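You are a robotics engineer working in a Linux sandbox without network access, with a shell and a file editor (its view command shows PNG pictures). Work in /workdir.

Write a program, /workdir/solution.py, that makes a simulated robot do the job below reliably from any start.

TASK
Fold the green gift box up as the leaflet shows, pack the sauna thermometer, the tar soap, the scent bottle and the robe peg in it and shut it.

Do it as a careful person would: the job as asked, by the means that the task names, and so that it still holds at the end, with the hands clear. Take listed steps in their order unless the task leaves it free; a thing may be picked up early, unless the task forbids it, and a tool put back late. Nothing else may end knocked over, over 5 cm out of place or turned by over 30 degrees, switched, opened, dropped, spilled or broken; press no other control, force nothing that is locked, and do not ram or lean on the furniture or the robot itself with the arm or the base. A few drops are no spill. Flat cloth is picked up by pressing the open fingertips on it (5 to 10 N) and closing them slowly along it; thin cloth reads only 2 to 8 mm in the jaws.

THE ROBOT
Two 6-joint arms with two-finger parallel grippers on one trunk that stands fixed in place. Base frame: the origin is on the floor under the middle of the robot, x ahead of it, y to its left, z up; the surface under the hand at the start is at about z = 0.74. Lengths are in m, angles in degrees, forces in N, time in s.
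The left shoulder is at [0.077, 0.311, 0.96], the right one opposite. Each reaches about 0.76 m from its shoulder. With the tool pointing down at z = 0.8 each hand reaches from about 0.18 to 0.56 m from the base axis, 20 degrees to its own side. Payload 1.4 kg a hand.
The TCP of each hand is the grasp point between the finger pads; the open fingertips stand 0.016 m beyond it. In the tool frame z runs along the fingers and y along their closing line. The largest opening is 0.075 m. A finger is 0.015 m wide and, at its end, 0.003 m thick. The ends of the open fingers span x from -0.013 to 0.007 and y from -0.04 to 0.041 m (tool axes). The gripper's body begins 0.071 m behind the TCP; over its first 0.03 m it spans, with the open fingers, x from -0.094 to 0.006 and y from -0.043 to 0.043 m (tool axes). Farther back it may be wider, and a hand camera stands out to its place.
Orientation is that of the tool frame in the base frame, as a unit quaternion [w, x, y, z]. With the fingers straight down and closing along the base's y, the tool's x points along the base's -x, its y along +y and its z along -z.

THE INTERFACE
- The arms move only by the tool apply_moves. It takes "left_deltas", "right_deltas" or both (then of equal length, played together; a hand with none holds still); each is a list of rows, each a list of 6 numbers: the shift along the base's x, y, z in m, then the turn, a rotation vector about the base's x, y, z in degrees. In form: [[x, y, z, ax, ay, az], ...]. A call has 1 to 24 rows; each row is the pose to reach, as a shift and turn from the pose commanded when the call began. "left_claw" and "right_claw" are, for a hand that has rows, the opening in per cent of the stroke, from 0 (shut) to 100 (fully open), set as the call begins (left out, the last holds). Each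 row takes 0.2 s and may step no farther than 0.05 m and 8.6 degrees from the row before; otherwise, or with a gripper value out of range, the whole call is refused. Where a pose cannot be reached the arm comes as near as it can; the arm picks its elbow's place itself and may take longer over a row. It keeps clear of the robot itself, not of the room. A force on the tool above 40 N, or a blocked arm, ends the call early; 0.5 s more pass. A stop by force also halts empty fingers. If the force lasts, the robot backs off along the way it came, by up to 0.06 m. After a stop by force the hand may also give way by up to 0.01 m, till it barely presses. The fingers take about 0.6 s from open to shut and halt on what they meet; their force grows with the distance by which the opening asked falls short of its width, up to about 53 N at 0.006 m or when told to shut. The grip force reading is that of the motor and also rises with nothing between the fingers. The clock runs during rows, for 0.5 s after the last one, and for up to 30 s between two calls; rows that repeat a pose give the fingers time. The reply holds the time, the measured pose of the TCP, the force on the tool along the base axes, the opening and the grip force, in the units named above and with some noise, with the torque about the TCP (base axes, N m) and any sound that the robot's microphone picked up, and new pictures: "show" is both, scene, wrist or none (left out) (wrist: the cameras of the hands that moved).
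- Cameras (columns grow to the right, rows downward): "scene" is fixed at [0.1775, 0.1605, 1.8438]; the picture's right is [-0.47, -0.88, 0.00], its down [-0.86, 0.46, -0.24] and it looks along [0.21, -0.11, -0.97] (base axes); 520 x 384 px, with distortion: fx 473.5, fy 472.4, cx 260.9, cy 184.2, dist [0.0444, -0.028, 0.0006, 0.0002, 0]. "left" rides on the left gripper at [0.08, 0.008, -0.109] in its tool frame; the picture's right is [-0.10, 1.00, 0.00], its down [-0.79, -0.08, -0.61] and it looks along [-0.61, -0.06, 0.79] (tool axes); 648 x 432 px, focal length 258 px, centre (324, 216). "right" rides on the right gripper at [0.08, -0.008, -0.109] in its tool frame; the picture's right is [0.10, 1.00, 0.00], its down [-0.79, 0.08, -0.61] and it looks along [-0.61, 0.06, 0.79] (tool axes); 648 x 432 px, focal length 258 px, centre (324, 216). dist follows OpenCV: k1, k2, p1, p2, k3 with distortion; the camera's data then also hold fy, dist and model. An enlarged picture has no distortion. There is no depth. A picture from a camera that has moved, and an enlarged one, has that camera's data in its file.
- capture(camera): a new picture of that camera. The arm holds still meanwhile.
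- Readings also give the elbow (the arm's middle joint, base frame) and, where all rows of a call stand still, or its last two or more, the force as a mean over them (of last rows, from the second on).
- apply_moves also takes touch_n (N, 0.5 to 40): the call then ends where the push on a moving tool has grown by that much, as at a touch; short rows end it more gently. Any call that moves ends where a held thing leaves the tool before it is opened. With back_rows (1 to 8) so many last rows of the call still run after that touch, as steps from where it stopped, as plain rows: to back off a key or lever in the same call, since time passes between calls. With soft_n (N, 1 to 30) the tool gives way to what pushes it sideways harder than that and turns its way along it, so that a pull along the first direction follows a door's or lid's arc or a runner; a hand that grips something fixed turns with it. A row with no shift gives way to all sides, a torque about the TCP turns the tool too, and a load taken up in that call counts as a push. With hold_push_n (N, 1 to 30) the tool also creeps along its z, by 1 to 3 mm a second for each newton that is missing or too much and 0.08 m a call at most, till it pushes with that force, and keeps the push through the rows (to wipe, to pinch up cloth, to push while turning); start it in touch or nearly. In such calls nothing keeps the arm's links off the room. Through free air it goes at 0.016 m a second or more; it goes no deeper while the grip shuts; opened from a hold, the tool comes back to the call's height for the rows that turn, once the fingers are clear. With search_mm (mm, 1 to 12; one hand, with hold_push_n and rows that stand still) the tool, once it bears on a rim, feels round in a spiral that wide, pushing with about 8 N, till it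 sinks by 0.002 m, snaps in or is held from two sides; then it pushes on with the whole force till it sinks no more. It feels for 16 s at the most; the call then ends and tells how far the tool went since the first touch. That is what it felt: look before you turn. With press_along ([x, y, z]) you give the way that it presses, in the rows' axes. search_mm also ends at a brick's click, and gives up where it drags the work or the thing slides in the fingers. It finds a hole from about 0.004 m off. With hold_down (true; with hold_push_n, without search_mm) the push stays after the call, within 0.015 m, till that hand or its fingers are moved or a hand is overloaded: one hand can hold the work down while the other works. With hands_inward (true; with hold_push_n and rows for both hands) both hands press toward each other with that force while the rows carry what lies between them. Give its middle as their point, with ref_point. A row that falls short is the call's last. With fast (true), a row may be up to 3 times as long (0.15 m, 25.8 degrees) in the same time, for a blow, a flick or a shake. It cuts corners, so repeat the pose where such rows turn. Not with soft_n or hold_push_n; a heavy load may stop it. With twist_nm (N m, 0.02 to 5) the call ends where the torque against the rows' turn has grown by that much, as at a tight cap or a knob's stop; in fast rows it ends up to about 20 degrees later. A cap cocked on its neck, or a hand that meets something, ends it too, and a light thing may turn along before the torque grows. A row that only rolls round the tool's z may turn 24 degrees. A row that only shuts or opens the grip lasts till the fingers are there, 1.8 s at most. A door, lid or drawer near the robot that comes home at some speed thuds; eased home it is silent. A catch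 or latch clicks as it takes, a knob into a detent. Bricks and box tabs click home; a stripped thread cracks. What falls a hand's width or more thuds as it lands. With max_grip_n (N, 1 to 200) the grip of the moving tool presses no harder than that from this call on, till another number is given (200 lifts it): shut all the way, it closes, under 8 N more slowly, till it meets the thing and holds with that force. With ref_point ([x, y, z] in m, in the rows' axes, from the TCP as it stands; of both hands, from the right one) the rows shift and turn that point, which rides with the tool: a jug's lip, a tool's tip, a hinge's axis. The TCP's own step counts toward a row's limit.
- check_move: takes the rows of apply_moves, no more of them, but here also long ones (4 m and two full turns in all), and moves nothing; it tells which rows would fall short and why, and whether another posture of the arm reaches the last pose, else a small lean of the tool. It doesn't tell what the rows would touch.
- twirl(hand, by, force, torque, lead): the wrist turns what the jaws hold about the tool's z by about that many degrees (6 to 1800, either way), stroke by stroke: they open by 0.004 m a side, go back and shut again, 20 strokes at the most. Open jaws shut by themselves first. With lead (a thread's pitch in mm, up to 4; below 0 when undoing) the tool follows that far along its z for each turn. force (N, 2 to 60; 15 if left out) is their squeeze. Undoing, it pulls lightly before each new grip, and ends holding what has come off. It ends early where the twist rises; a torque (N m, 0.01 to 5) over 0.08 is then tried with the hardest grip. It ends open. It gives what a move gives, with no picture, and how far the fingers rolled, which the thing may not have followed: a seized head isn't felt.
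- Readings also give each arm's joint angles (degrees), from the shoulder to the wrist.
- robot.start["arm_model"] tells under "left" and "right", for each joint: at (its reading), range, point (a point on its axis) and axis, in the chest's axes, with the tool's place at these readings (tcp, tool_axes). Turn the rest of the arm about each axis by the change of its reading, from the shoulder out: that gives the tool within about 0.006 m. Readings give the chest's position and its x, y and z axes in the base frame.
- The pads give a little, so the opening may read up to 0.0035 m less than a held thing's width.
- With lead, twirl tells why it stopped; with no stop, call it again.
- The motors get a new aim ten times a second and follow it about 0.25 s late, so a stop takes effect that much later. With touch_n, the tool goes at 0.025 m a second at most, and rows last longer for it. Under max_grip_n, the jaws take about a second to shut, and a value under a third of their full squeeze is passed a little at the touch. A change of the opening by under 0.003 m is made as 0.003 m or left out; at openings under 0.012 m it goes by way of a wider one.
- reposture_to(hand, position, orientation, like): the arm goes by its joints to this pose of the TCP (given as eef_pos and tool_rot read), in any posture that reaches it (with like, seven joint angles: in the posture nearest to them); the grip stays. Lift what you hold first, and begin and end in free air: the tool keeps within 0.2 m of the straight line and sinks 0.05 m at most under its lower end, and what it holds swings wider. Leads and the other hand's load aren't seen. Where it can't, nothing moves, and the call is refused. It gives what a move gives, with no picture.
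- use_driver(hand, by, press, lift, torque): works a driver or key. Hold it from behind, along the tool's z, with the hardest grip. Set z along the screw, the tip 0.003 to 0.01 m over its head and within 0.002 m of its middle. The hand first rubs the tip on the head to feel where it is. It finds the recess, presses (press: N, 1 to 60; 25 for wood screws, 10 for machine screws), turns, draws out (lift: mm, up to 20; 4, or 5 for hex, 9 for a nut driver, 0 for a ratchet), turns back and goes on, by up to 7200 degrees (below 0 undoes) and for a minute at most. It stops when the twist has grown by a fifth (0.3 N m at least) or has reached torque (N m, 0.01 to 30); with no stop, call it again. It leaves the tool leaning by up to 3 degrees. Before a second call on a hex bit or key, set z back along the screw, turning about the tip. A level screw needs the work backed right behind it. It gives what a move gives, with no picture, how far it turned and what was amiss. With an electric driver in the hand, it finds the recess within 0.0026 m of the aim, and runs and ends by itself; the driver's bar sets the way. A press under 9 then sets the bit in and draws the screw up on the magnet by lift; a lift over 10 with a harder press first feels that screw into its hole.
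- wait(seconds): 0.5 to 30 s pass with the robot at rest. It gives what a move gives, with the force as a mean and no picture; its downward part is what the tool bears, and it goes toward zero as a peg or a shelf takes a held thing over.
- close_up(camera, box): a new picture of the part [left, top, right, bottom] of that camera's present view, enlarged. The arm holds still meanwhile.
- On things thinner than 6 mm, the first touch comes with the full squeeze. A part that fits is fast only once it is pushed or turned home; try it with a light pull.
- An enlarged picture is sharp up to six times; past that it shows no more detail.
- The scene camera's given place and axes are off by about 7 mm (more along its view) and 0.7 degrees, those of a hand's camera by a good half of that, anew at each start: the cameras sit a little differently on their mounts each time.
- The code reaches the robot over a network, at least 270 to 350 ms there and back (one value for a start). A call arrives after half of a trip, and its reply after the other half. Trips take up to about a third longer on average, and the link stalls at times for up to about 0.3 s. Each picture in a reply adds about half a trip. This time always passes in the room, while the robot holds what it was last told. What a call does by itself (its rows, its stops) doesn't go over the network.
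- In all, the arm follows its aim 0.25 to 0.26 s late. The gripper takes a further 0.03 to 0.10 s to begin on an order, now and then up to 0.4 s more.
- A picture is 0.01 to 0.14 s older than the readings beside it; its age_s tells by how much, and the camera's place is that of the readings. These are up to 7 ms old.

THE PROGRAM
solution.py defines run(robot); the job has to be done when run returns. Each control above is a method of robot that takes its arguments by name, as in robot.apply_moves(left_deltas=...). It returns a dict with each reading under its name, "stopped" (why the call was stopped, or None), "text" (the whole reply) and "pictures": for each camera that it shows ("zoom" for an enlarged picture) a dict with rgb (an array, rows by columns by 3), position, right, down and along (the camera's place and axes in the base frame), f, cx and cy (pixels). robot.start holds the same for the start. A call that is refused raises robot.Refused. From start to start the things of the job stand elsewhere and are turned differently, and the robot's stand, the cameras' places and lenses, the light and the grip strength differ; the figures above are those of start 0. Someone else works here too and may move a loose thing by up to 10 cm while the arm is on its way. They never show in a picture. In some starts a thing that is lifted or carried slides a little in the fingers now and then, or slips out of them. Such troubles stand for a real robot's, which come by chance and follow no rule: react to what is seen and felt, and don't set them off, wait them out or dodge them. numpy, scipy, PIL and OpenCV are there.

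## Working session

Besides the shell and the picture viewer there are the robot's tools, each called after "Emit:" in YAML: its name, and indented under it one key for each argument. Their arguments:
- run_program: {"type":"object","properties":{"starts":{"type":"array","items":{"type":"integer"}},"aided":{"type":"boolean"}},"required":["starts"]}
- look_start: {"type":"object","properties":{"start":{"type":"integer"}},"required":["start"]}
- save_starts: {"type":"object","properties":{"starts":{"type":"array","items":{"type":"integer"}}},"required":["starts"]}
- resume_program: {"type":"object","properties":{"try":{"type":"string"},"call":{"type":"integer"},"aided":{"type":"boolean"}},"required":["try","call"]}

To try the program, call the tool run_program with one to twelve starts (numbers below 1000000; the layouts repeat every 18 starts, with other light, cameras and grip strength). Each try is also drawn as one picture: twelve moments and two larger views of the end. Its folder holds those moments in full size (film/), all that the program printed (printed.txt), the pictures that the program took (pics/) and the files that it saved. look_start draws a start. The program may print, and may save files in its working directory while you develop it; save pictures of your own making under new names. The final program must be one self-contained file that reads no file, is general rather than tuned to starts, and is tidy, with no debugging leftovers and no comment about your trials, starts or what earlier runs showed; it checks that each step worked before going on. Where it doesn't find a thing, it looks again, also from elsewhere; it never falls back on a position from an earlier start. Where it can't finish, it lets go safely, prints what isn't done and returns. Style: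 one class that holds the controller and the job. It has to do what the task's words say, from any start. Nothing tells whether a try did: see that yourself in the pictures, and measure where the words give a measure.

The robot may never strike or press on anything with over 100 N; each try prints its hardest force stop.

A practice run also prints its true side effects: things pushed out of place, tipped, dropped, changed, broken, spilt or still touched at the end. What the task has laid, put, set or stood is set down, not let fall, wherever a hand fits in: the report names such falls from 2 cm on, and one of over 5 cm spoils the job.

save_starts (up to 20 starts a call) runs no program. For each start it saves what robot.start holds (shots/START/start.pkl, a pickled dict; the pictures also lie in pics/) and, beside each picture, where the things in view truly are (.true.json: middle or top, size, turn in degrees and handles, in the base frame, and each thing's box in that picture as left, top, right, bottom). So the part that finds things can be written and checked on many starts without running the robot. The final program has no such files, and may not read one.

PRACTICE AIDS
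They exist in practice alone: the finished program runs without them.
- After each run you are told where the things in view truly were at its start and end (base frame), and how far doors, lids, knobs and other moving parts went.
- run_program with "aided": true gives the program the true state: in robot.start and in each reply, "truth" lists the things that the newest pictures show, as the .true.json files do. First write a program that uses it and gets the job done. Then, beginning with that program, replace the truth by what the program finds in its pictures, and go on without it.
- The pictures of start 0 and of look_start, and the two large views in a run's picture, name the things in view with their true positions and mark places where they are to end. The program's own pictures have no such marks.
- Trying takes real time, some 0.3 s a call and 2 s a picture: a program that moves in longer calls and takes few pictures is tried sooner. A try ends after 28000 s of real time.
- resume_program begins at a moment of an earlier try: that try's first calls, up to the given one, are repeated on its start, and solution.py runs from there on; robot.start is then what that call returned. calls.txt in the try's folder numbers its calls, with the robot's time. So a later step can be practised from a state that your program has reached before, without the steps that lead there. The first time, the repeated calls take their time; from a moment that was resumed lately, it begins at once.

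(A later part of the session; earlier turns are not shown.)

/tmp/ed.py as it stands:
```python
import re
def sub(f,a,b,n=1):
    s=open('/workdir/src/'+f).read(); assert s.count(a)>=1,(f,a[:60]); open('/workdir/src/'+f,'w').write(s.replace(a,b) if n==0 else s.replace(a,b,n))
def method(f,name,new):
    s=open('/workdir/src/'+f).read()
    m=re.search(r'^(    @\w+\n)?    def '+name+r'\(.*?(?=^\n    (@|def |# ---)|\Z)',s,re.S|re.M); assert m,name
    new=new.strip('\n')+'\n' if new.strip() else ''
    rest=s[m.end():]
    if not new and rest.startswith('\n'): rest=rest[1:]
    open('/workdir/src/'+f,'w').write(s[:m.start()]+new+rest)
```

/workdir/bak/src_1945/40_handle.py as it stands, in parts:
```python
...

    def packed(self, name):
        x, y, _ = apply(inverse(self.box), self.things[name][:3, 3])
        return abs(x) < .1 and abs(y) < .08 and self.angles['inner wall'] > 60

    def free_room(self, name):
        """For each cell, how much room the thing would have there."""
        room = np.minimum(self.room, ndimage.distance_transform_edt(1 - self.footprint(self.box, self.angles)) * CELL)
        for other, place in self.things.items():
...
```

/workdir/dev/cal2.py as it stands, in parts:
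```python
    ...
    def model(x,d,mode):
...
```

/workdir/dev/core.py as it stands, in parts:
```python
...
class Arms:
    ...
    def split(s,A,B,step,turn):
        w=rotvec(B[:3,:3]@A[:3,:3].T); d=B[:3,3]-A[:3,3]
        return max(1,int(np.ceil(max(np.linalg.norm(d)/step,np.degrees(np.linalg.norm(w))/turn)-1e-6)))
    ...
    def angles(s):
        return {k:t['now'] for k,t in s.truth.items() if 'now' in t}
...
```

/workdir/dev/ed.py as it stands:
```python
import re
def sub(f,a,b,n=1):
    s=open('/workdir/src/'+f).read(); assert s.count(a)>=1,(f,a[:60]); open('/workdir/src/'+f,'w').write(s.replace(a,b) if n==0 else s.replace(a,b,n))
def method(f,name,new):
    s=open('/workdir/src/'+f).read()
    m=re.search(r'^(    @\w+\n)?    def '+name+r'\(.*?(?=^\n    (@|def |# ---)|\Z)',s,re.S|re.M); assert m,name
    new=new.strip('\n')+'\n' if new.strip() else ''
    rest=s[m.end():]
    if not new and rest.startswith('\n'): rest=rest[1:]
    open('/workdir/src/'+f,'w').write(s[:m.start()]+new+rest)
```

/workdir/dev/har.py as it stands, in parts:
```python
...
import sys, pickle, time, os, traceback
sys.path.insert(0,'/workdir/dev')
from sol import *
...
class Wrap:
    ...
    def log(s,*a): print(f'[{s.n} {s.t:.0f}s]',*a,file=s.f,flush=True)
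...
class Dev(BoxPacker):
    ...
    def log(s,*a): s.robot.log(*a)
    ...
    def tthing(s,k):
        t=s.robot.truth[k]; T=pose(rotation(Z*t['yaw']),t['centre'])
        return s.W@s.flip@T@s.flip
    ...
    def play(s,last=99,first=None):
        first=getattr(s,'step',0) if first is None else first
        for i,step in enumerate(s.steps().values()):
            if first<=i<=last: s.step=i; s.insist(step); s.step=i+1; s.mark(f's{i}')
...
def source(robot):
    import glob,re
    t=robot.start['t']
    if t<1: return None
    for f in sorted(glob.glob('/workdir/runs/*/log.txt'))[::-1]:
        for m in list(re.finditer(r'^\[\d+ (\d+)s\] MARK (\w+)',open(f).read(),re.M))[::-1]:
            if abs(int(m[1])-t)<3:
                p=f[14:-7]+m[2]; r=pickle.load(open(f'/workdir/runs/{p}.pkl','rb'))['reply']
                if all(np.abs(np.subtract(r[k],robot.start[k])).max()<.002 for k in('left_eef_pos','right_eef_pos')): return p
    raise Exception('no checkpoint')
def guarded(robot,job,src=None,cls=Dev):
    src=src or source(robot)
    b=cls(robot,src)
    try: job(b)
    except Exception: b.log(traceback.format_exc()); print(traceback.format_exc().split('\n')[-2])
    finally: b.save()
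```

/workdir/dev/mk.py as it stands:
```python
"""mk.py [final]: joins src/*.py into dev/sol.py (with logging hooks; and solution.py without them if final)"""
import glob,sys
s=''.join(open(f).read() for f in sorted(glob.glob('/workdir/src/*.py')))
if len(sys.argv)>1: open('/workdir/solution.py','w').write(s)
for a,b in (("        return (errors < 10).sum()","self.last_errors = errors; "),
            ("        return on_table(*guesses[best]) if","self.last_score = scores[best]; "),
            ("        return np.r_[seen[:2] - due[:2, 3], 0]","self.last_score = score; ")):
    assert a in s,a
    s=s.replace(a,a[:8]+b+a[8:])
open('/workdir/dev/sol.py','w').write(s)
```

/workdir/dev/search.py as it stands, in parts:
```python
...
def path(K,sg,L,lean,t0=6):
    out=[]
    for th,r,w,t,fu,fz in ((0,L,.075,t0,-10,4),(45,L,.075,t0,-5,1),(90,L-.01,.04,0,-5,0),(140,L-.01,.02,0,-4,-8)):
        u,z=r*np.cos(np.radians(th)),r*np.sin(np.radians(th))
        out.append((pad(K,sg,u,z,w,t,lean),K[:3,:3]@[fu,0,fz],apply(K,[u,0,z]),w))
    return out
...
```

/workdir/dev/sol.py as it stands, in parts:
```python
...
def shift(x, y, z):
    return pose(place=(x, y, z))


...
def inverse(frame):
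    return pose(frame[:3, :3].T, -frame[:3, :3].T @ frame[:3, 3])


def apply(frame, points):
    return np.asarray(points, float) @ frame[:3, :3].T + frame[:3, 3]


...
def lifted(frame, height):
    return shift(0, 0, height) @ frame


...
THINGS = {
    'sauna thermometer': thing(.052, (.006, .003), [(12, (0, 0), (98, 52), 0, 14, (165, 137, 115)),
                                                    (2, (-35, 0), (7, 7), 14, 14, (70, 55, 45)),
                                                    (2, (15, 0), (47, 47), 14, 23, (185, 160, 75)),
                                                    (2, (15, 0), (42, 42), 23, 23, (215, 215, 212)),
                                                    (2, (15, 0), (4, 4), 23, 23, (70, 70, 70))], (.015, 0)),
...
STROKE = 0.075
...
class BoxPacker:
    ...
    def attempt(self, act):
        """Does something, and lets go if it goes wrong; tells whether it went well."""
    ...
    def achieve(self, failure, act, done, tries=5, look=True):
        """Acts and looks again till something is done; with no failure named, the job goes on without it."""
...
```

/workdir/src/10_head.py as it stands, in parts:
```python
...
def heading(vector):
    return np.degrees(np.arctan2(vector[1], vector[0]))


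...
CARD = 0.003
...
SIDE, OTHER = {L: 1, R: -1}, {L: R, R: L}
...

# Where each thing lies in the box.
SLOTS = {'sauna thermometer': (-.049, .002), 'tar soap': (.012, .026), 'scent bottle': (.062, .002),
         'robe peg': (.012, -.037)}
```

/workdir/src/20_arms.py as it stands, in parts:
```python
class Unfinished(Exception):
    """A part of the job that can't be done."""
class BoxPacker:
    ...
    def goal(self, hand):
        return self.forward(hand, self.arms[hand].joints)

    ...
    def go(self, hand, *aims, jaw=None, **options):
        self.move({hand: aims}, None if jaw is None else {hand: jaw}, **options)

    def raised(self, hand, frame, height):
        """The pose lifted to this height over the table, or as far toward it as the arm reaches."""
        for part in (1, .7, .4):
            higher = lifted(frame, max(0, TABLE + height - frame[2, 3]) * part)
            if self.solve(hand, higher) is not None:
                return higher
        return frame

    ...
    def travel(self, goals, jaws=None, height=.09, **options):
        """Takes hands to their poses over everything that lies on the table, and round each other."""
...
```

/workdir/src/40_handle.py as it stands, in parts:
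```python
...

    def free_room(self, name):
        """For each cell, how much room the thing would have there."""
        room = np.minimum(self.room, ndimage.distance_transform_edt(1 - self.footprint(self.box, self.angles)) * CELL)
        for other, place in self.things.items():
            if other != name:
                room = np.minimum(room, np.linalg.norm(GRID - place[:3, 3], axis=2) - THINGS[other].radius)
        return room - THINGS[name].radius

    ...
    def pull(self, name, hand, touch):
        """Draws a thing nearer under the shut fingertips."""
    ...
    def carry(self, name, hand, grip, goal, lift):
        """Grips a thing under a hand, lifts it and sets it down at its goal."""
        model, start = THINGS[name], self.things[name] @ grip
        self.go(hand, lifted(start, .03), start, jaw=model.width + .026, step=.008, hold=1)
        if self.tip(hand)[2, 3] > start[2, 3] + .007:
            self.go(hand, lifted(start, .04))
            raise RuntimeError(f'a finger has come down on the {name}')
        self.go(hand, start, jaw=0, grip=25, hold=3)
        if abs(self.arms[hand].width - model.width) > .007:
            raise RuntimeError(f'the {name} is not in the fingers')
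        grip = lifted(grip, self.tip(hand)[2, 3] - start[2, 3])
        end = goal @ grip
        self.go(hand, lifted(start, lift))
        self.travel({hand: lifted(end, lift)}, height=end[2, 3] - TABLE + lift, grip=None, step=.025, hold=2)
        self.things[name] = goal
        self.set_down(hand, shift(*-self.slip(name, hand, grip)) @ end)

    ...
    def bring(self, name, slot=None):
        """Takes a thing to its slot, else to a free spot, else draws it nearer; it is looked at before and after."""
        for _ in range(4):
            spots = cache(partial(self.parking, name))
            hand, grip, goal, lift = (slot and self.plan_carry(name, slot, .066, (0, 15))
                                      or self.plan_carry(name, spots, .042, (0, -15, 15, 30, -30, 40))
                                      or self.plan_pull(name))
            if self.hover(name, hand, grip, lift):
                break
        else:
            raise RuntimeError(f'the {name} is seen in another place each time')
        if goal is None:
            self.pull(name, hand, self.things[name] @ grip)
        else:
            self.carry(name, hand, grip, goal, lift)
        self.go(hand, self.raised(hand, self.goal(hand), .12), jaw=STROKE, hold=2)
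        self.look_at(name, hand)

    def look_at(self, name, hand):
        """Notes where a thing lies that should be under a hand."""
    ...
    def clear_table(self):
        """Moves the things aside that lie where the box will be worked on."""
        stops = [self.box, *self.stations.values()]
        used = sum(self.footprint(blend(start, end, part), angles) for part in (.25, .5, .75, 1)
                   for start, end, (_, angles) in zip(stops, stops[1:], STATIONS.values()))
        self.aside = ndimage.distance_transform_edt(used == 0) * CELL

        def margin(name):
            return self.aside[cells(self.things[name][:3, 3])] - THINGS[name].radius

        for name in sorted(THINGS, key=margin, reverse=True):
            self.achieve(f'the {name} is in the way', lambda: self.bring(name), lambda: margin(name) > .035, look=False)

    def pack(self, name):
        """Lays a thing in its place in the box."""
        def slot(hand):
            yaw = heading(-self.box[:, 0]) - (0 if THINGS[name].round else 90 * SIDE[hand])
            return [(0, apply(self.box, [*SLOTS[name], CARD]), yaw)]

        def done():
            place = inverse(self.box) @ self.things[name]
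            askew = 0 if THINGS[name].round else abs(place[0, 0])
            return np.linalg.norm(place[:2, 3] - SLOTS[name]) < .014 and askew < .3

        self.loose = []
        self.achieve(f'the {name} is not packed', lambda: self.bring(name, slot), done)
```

```bash
cd /workdir && cat > tools/endpics <<'EOF'
#!/usr/bin/env python3
"""endpics RUN: for each start, the last look into the packed box and the last look at the shut box"""
import sys,glob,os,cv2,numpy as np
rows=[]
for d in sorted(glob.glob(f'/workdir/runs/{sys.argv[1]}_*')):
    p=sorted(glob.glob(d+'/pics/*.png'),key=lambda f:int(os.path.basename(f).split('_')[0]))
    a,b=(cv2.imread(p[i]) for i in (int(sys.argv[2]) if len(sys.argv)>2 else -10,-3))
    im=np.hstack([cv2.resize(a[:340,100:550],(318,240)),cv2.resize(b[:340,100:550],(318,240))]); im=np.uint8((im/255)**.75*255)
    cv2.putText(im,d[-3:],(4,20),0,.7,(0,255,255),2); rows.append(im)
if len(rows)%2: rows.append(rows[0]*0)
cv2.imwrite('/tmp/m.png',np.vstack([np.hstack(rows[i:i+2]) for i in range(0,len(rows),2)]))
EOF
chmod +x tools/endpics; python3 tools/endpics 125
```

```text
(no output)
```

View /tmp/m.png

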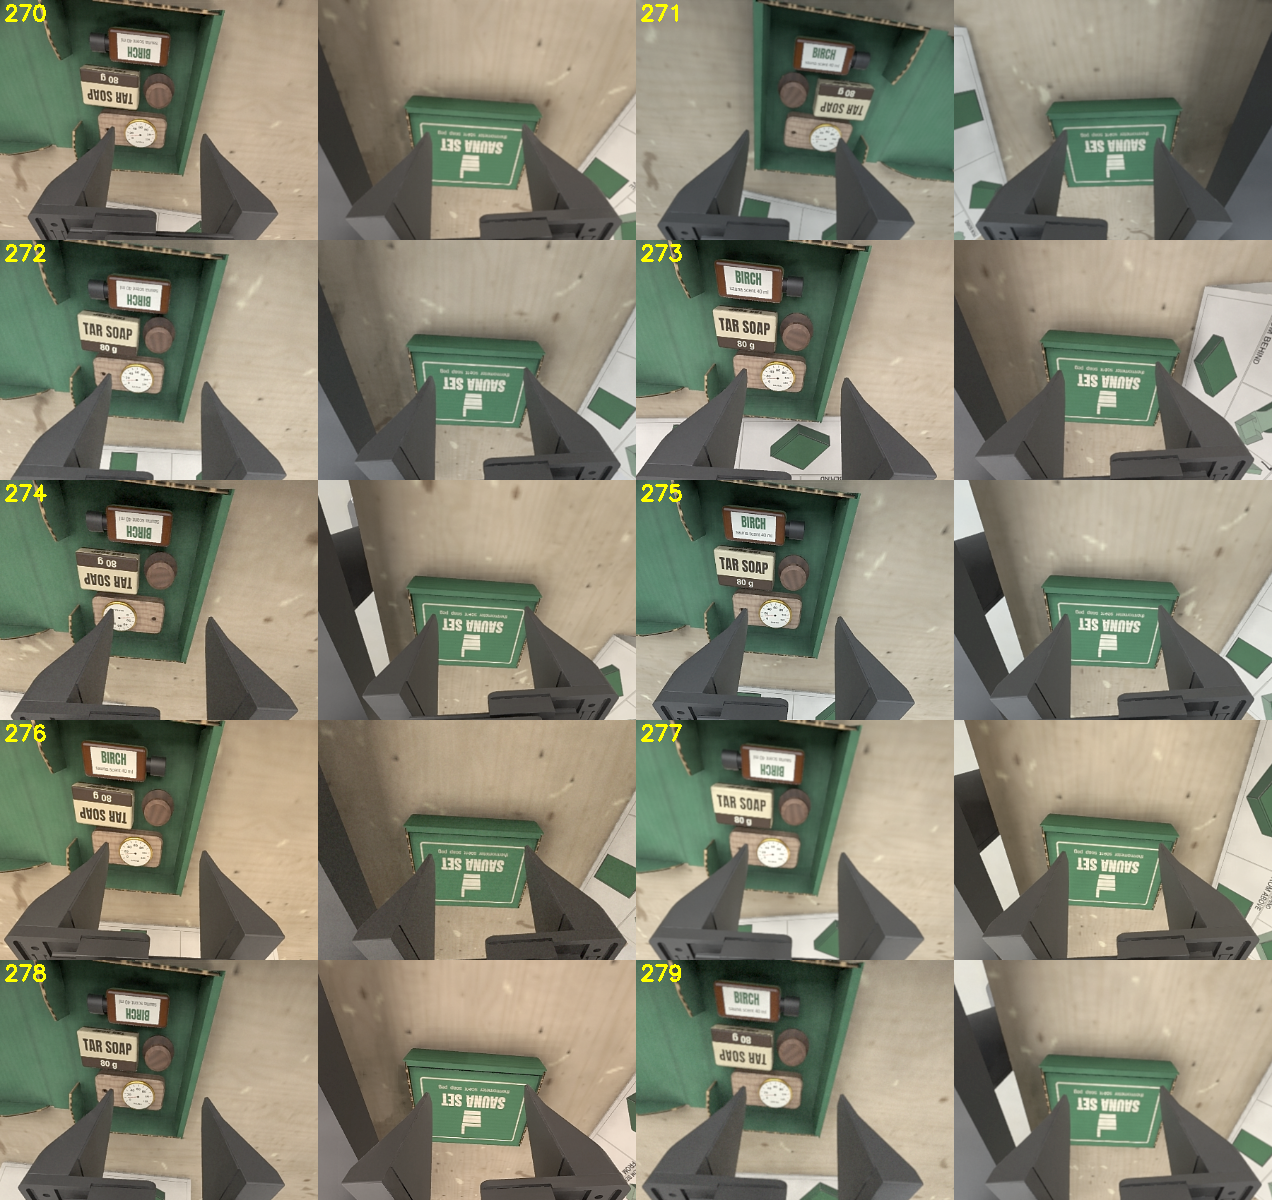

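```bash
cd /workdir && grep -H "TROUBLE.*left the tool" runs/1*/log.txt | grep -v "go_front\|roll_front\|nip" | sed 's/runs\///; s/\/log.txt//; s/TROUBLE stopped in//; s/: the held thing left the tool; the commanded pose is now the measured one//; s/attempt:[0-9]*>//; s/<lambda>:[0-9]*>//; s/>move:[0-9]*>send:[0-9]*//' | cut -c1-130; echo; grep -h "slip " runs/1[12]*/log.txt | awk '{print $4, $5, $6, $7, $8}' | tr -d '[]' | awk '{n++; if ($1<.58) low++; m=sqrt($2*$2+$3*$3); if (m>4) {big++; printf "%s(%.0f) ", $1, m}} END{print "\n" n, low, big}'; echo; for d in runs/124*; do grep "click" $d/log.txt | sed 's/\[\([0-9]*\) .*heard: \([^]]*\)\].*>\([a-z_]*\):[0-9]*\(>go_front:[0-9]*\)\?$/\1 \3 \2/' | tr -d "'" | cut -c1-50 | tr '\n' '|'; echo; done
```

```text
104_start7:[176 413s]  row 10 (left hand) | observe:973>travel:596>send:555
111_start184:[91 230s]  row 3 (left hand) | bring:1293>carry:1242>go:563>send:560
117_start215:[488 1184s]  row 3 (left hand) | bring:1355>carry:1303>go:608>send:605
117_start226:[407 988s]  row 5 (left hand) | bring:1355>carry:1303>go:608>send:605
117_start226:[459 1101s]  row 5 (right hand) | bring:1355>carry:1303>go:608>send:605
122_start242:[450 1088s]  row 5 (left hand) | bring:1396>carry:1337>go:608>send:605
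122_start248:[436 1030s]  row 5 (left hand) | bring:1396>carry:1337>go:608>send:605
124_start263:[115 275s]  row 6 (left hand) | bring:1411>carry:1352>travel:661>send:611
124_start263:[132 310s]  row 7 (left hand) | bring:1411>carry:1352>travel:661>send:611

0.59(9) 0.81(5) 0.84(7) 0.66(4) 0.62(6) 0.85(4) 0.71(4) 0.84(6) 0.67(6) 0.8(4) 0.64(4) 0.64(4) 0.62(6) 0.69(4) 
251 61 14

328 go_front click, click|
344 go_front click, click|
369 go_front click, click|
290 go_front click, click|
361 go_front click, click|
328 go_front click, click|
290 go_front click, click|
317 go_front click, click|
311 go_front click, click|
327 go_front click, click|
```

```bash
cd /workdir && cat > /tmp/t.py <<'EOF'
import sys; sys.path.insert(0,'/workdir/dev')
from ed import *
f='40_handle.py'
sub(f,'''    def free_room(self, name):
''','''    def packed(self, name):
        """Whether a thing lies between the walls of the folded box."""
        x, y, _ = apply(inverse(self.box), self.things[name][:3, 3])
        return abs(x) < .08 and abs(y) < .055 and self.angles['inner wall'] > 60

    def free_room(self, name):
''')
sub(f,'''        self.go(hand, lifted(start, .03), start, jaw=model.width + .026, step=.008, hold=1)
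''','''        opening = model.width + (.012 if self.packed(name) else .026)
        self.go(hand, lifted(start, .03), start, jaw=opening, step=.008, hold=1)
''')
sub(f,'''        if goal is None:
            self.pull(name, hand, self.things[name] @ grip)
        else:
            self.carry(name, hand, grip, goal, lift)
        self.go(hand, self.raised(hand, self.goal(hand), .12), jaw=STROKE, hold=2)
        self.look_at(name, hand)
''','''        if goal is None:
            self.attempt(partial(self.pull, name, hand, self.things[name] @ grip))
        else:
            self.attempt(partial(self.carry, name, hand, grip, goal, lift))
        self.travel({hand: self.raised(hand, self.things[name] @ grip, .12)}, {hand: STROKE}, hold=2)
        self.look_at(name, hand)
''')
sub(f,'''        self.achieve(f'the {name} is not packed', lambda: self.bring(name, slot), done)
''','''        self.achieve(None, partial(self.bring, name, slot), done, tries=6)
        if not self.packed(name):
            raise Unfinished(f'the {name} is not in the box')
''')
sub(f,'''            self.achieve(f'the {name} is in the way', lambda: self.bring(name), lambda: margin(name) > .035, look=False)
''','''            self.achieve(f'the {name} is in the way', partial(self.bring, name), lambda: margin(name) > .035,
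                         tries=6, look=False)
''')
EOF
python3 /tmp/t.py; python3 dev/mk.py; cat > solution.py <<'EOF'
import sys; sys.path.insert(0,'/workdir/dev')
from har import *
class Clumsy(Dev):
    """drops each thing once, at a different moment"""
    def set_down(s,hand,end):
        name=s.now
        if name not in s.done and MODE[name]=='descent':
            s.done.add(name); s.go(hand,lifted(end,.035),hold=1); s.go(hand,lifted(end,.035),jaw=.075,grip=200,hold=3); raise RuntimeError('injected drop')
        if name not in s.done and MODE[name]=='off':
            s.done.add(name); end=shift(*s.box[:3,1]*(-.018))@end
        super().set_down(hand,end)
    def carry(s,name,*a):
        s.now=name; super().carry(name,*a)
MODE={'sauna thermometer':'descent','tar soap':'off','scent bottle':'off','robe peg':'descent'}
def job(b):
    b.done=set(); b.play(15)
    for k in THINGS: b.log('final',k,((inverse(b.box)@b.tthing(k))[:3,3]*1000).round(),b.robot.truth[k]['tilt'])
def run(robot): guarded(robot, job, cls=Clumsy)
EOF
```

```text
(no output)
```

Emit:
resume_program:
  try: "124_start252"
  call: 452
  aided: true

```text
start 252: the program ran to its end; ended at 1511 s after 195 calls; force stops 0; side effects: sauna thermometer was let fall 3 cm into its place; robe peg was let fall 3 cm into its place; picture: runs/126_start252/film.png
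truly, at the start (base frame, m): green gift box middle [0.347, 0.009, 0.741], turned -166.0 degrees; sauna thermometer middle [0.52, 0.206, 0.752], turned 115.0 degrees; green gift box inside top [0.348, 0.008, 0.743], turned -166.0 degrees; tar soap middle [0.466, 0.365, 0.752], turned -55.0 degrees; scent bottle middle [0.255, -0.38, 0.752], turned -120.0 degrees; robe peg middle [0.385, -0.379, 0.755], turned 104.0 degrees; green gift box front wall middle [0.322, 0.112, 0.741], turned to -0.0 degrees (shut 90.0, open 0.0); green gift box wall top middle [0.316, 0.139, 0.741], turned to -0.0 degrees (shut 90.0, open 0.0); green gift box inner wall middle [0.309, 0.165, 0.741], turned to -0.0 degrees (shut 90.0, open 0.0); green gift box right front ear middle [0.2, 0.084, 0.741], turned to -0.0 degrees (shut 90.0, open 0.0); green gift box left front ear middle [0.444, 0.143, 0.741], turned to -0.0 degrees (shut 90.0, open 0.0); green gift box right lid wing middle [0.285, -0.222, 0.741], turned to 0.0 degrees (shut 90.0, open 0.0); green gift box right back ear middle [0.25, -0.123, 0.741], turned to 0.0 degrees (shut 90.0, open 0.0); green gift box right side middle [0.225, -0.021, 0.741], turned to 0.0 degrees (shut 90.0, open 0.0); green gift box left side middle [0.469, 0.039, 0.741], turned to 0.0 degrees (shut 90.0, open 0.0); green gift box lid middle [0.396, -0.191, 0.741], turned to 0.0 degrees (shut 90.0, open 0.0)
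truly, at the end (base frame, m): green gift box middle [0.382, 0.002, 0.741], turned 178.0 degrees; sauna thermometer middle [0.429, 0.001, 0.755], turned 88.0 degrees; green gift box inside top [0.382, 0.0, 0.743], turned 178.0 degrees; tar soap middle [0.369, -0.031, 0.755], turned -91.0 degrees; scent bottle middle [0.319, 0.018, 0.755], turned -92.0 degrees; robe peg middle [0.369, 0.038, 0.758], turned 142.0 degrees; green gift box wall top middle [0.384, 0.08, 0.79], turned to 86.9 degrees (shut 90.0, open 0.0); green gift box inner wall middle [0.384, 0.077, 0.766], turned to 92.2 degrees (shut 90.0, open 0.0); green gift box front wall middle [0.385, 0.084, 0.766], turned to 89.4 degrees (shut 90.0, open 0.0); green gift box lid flap middle [0.372, -0.291, 0.758], turned to 57.7 degrees (shut 90.0, open 0.0); green gift box right side middle [0.281, 0.005, 0.766], turned to 91.6 degrees (shut 90.0, open 0.0); green gift box left side middle [0.483, -0.002, 0.766], turned to 91.4 degrees (shut 90.0, open 0.0); green gift box lid middle [0.375, -0.204, 0.741], turned to -0.0 degrees (shut 90.0, open 0.0); green gift box left lid wing middle [0.47, -0.211, 0.76], turned to 95.6 degrees (shut 90.0, open 0.0); green gift box right lid wing middle [0.28, -0.204, 0.76], turned to 95.7 degrees (shut 90.0, open 0.0); green gift box right back ear middle [0.305, -0.073, 0.765], turned to 92.1 degrees (shut 90.0, open 0.0)
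truly, parts that move: green gift box front wall turns from 90 (shut) to 0 (open) degrees: -0 at the start, -1.7 to 90.6 on the way, 89.4 at the end; green gift box wall top turns from 90 (shut) to 0 (open) degrees: -0 at the start, -0.3 to 97.8 on the way, 86.9 at the end; green gift box inner wall turns from 90 (shut) to 0 (open) degrees: -0 at the start, -0 to 110.4 on the way, 92.2 at the end; green gift box right front ear turns from 90 (shut) to 0 (open) degrees: -0 at the start, -77.3 to 162.8 on the way, 89.6 at the end; green gift box left front ear turns from 90 (shut) to 0 (open) degrees: -0 at the start, -75 to 163.5 on the way, 89.6 at the end; green gift box right lid wing turns from 90 (shut) to 0 (open) degrees: 0 at the start, 0 to 166 on the way, 95.7 at the end; green gift box right back ear turns from 90 (shut) to 0 (open) degrees: 0 at the start, -77.3 to 163 on the way, 92.1 at the end; green gift box right side turns from 90 (shut) to 0 (open) degrees: 0 at the start, 0 to 160.5 on the way, 91.6 at the end
```

```bash
cd /workdir && V=seen tools/lg 126 | cut -c1-190
```

```text
== 126_start252
[455 1085s] thing ometer 1 0.91 err -3,-4,1 at 0.30,0.44 tilt 0
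[457 1090s] thing ometer 1 0.91 err -3,-4,1 at 0.30,0.44 tilt 0
[463 1107s] slip 0.69 [0.  0.7 0. ]
[465 1111s] TROUBLE injected drop | attempt:1885>carry:13>carry:1360>set_down:8
[474 1128s] thing ometer 1 0.90 err -3,-1,0 at 0.40,-0.00 tilt 0
[479 1141s] thing r soap 1 0.93 err -1,2,0 at 0.46,0.42 tilt 0
[481 1145s] thing r soap 1 0.92 err -0,2,-0 at 0.46,0.42 tilt 0
[487 1162s] slip 0.7 [0. 0. 0.]
[493 1173s] thing r soap 1 0.97 err 1,-0,-1 at 0.34,-0.00 tilt 0
[498 1185s] thing r soap 1 0.96 err -3,-0,-0 at 0.34,-0.00 tilt 0
[500 1189s] thing r soap 1 0.97 err -3,-1,-1 at 0.34,-0.00 tilt 0
[505 1200s] slip 0.76 [ 0.4 -0.9  0. ]
[511 1211s] thing r soap 1 0.98 err -3,-1,1 at 0.34,-0.03 tilt 0
[516 1224s] thing bottle 1 0.89 err 0,3,0 at 0.30,-0.52 tilt 0
[518 1228s] thing bottle 1 0.88 err 0,2,0 at 0.30,-0.52 tilt 0
[524 1245s] slip 0.81 [ 0.6 -2.1  0. ]
[530 1256s] thing bottle 1 0.93 err -3,0,1 at 0.29,0.02 tilt 0
[535 1268s] thing bottle 1 0.95 err -3,0,1 at 0.29,0.02 tilt 0
[537 1272s] thing bottle 1 0.95 err -3,0,1 at 0.29,0.02 tilt 0
[539 1277s] TROUBLE a finger has come down on the scent bottle | attempt:1885>carry:13>carry:1351
[548 1295s] thing bottle 1 0.95 err -2,1,1 at 0.30,0.02 tilt 0
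[553 1307s] thing bottle 1 0.95 err -2,0,0 at 0.29,0.02 tilt 0
[555 1311s] thing bottle 1 0.96 err -4,-0,-0 at 0.29,0.02 tilt 0
[557 1317s] TROUBLE a finger has come down on the scent bottle | attempt:1885>carry:13>carry:1351
[566 1334s] thing bottle 1 0.95 err -3,1,1 at 0.30,0.02 tilt 0
[571 1346s] thing bottle 1 0.94 err -3,1,1 at 0.30,0.02 tilt 0
[573 1350s] thing bottle 1 0.95 err -3,0,1 at 0.30,0.02 tilt 0
[575 1356s] TROUBLE a finger has come down on the scent bottle | attempt:1885>carry:13>carry:1351
[584 1373s] thing bottle 1 0.95 err -2,1,1 at 0.31,0.02 tilt 0
[589 1385s] thing bottle 1 0.95 err -2,-0,2 at 0.31,0.02 tilt 0
[591 1389s] thing bottle 1 0.95 err -3,-1,0 at 0.31,0.02 tilt 0
[593 1395s] TROUBLE a finger has come down on the scent bottle | attempt:1885>carry:13>carry:1351
[602 1412s] thing bottle 1 0.95 err -2,1,1 at 0.31,0.02 tilt 0
[607 1424s] thing bottle 1 0.94 err -3,-1,0 at 0.31,0.02 tilt 0
[609 1428s] thing bottle 1 0.95 err -3,0,1 at 0.31,0.02 tilt 0
[611 1434s] TROUBLE a finger has come down on the scent bottle | attempt:1885>carry:13>carry:1351
[620 1451s] thing bottle 1 0.95 err -3,1,1 at 0.32,0.02 tilt 0
[625 1464s] thing be peg 1 0.86 err -2,1,-112 at 0.38,-0.42 tilt 0
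[627 1468s] thing be peg 1 0.83 err -1,1,-112 at 0.38,-0.42 tilt 0
[633 1483s] slip 0.68 [-0.2 -1.2  0. ]
[635 1487s] TROUBLE injected drop | attempt:1885>carry:13>carry:1360>set_down:8
[644 1504s] thing be peg 1 0.87 err -2,-3,-141 at 0.37,0.03 tilt 0
[647 1510s] final sauna thermometer [-46.  -1.  15.] 0
[647 1510s] final tar soap [13. 33. 15.] 0
[647 1510s] final scent bottle [ 64. -14.  15.] 0
[647 1510s] final robe peg [ 15. -36.  18.] 0
s12@477 s13@514 s14@623 s15@647 end@647 
```

```bash
cd /workdir && cat > /tmp/t.py <<'EOF'
import sys; sys.path.insert(0,'/workdir/dev')
from ed import *
sub('10_head.py','''# Where each thing lies in the box.
SLOTS = {'sauna thermometer': (-.049, .002), 'tar soap': (.012, .026), 'scent bottle': (.062, .002),
         'robe peg': (.012, -.037)}
''','''# Where each thing lies in the box (x, y), and how far off it may lie in each direction.
SLOTS = {'sauna thermometer': ((-.049, .002), (.012, .02)), 'tar soap': ((.012, .026), (.012, .013)),
         'scent bottle': ((.062, .002), (.013, .025)), 'robe peg': ((.012, -.037), (.02, .016))}
''')
method('40_handle.py','pack','''
    def pack(self, name):
        """Lays a thing in its place in the box."""
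        spot, leeway = SLOTS[name]

        def slot(hand):
            yaw = heading(-self.box[:, 0]) - (0 if THINGS[name].round else 90 * SIDE[hand])
            return [(0, apply(self.box, [*spot, CARD]), yaw)]

        def done():
            place = inverse(self.box) @ self.things[name]
            askew = 0 if THINGS[name].round else abs(place[0, 0])
            return (np.abs(place[:2, 3] - spot) < leeway).all() and askew < .3

        self.loose = []
        self.achieve(None, partial(self.bring, name, slot), done, tries=6)
        if not self.packed(name):
            raise Unfinished(f'the {name} is not in the box')
''')
EOF
python3 /tmp/t.py; python3 dev/mk.py; cat > solution.py <<'EOF'
import sys; sys.path.insert(0,'/workdir/dev')
from har import *
def run(robot): guarded(robot, lambda b:b.play())
EOF
```

```text
(no output)
```

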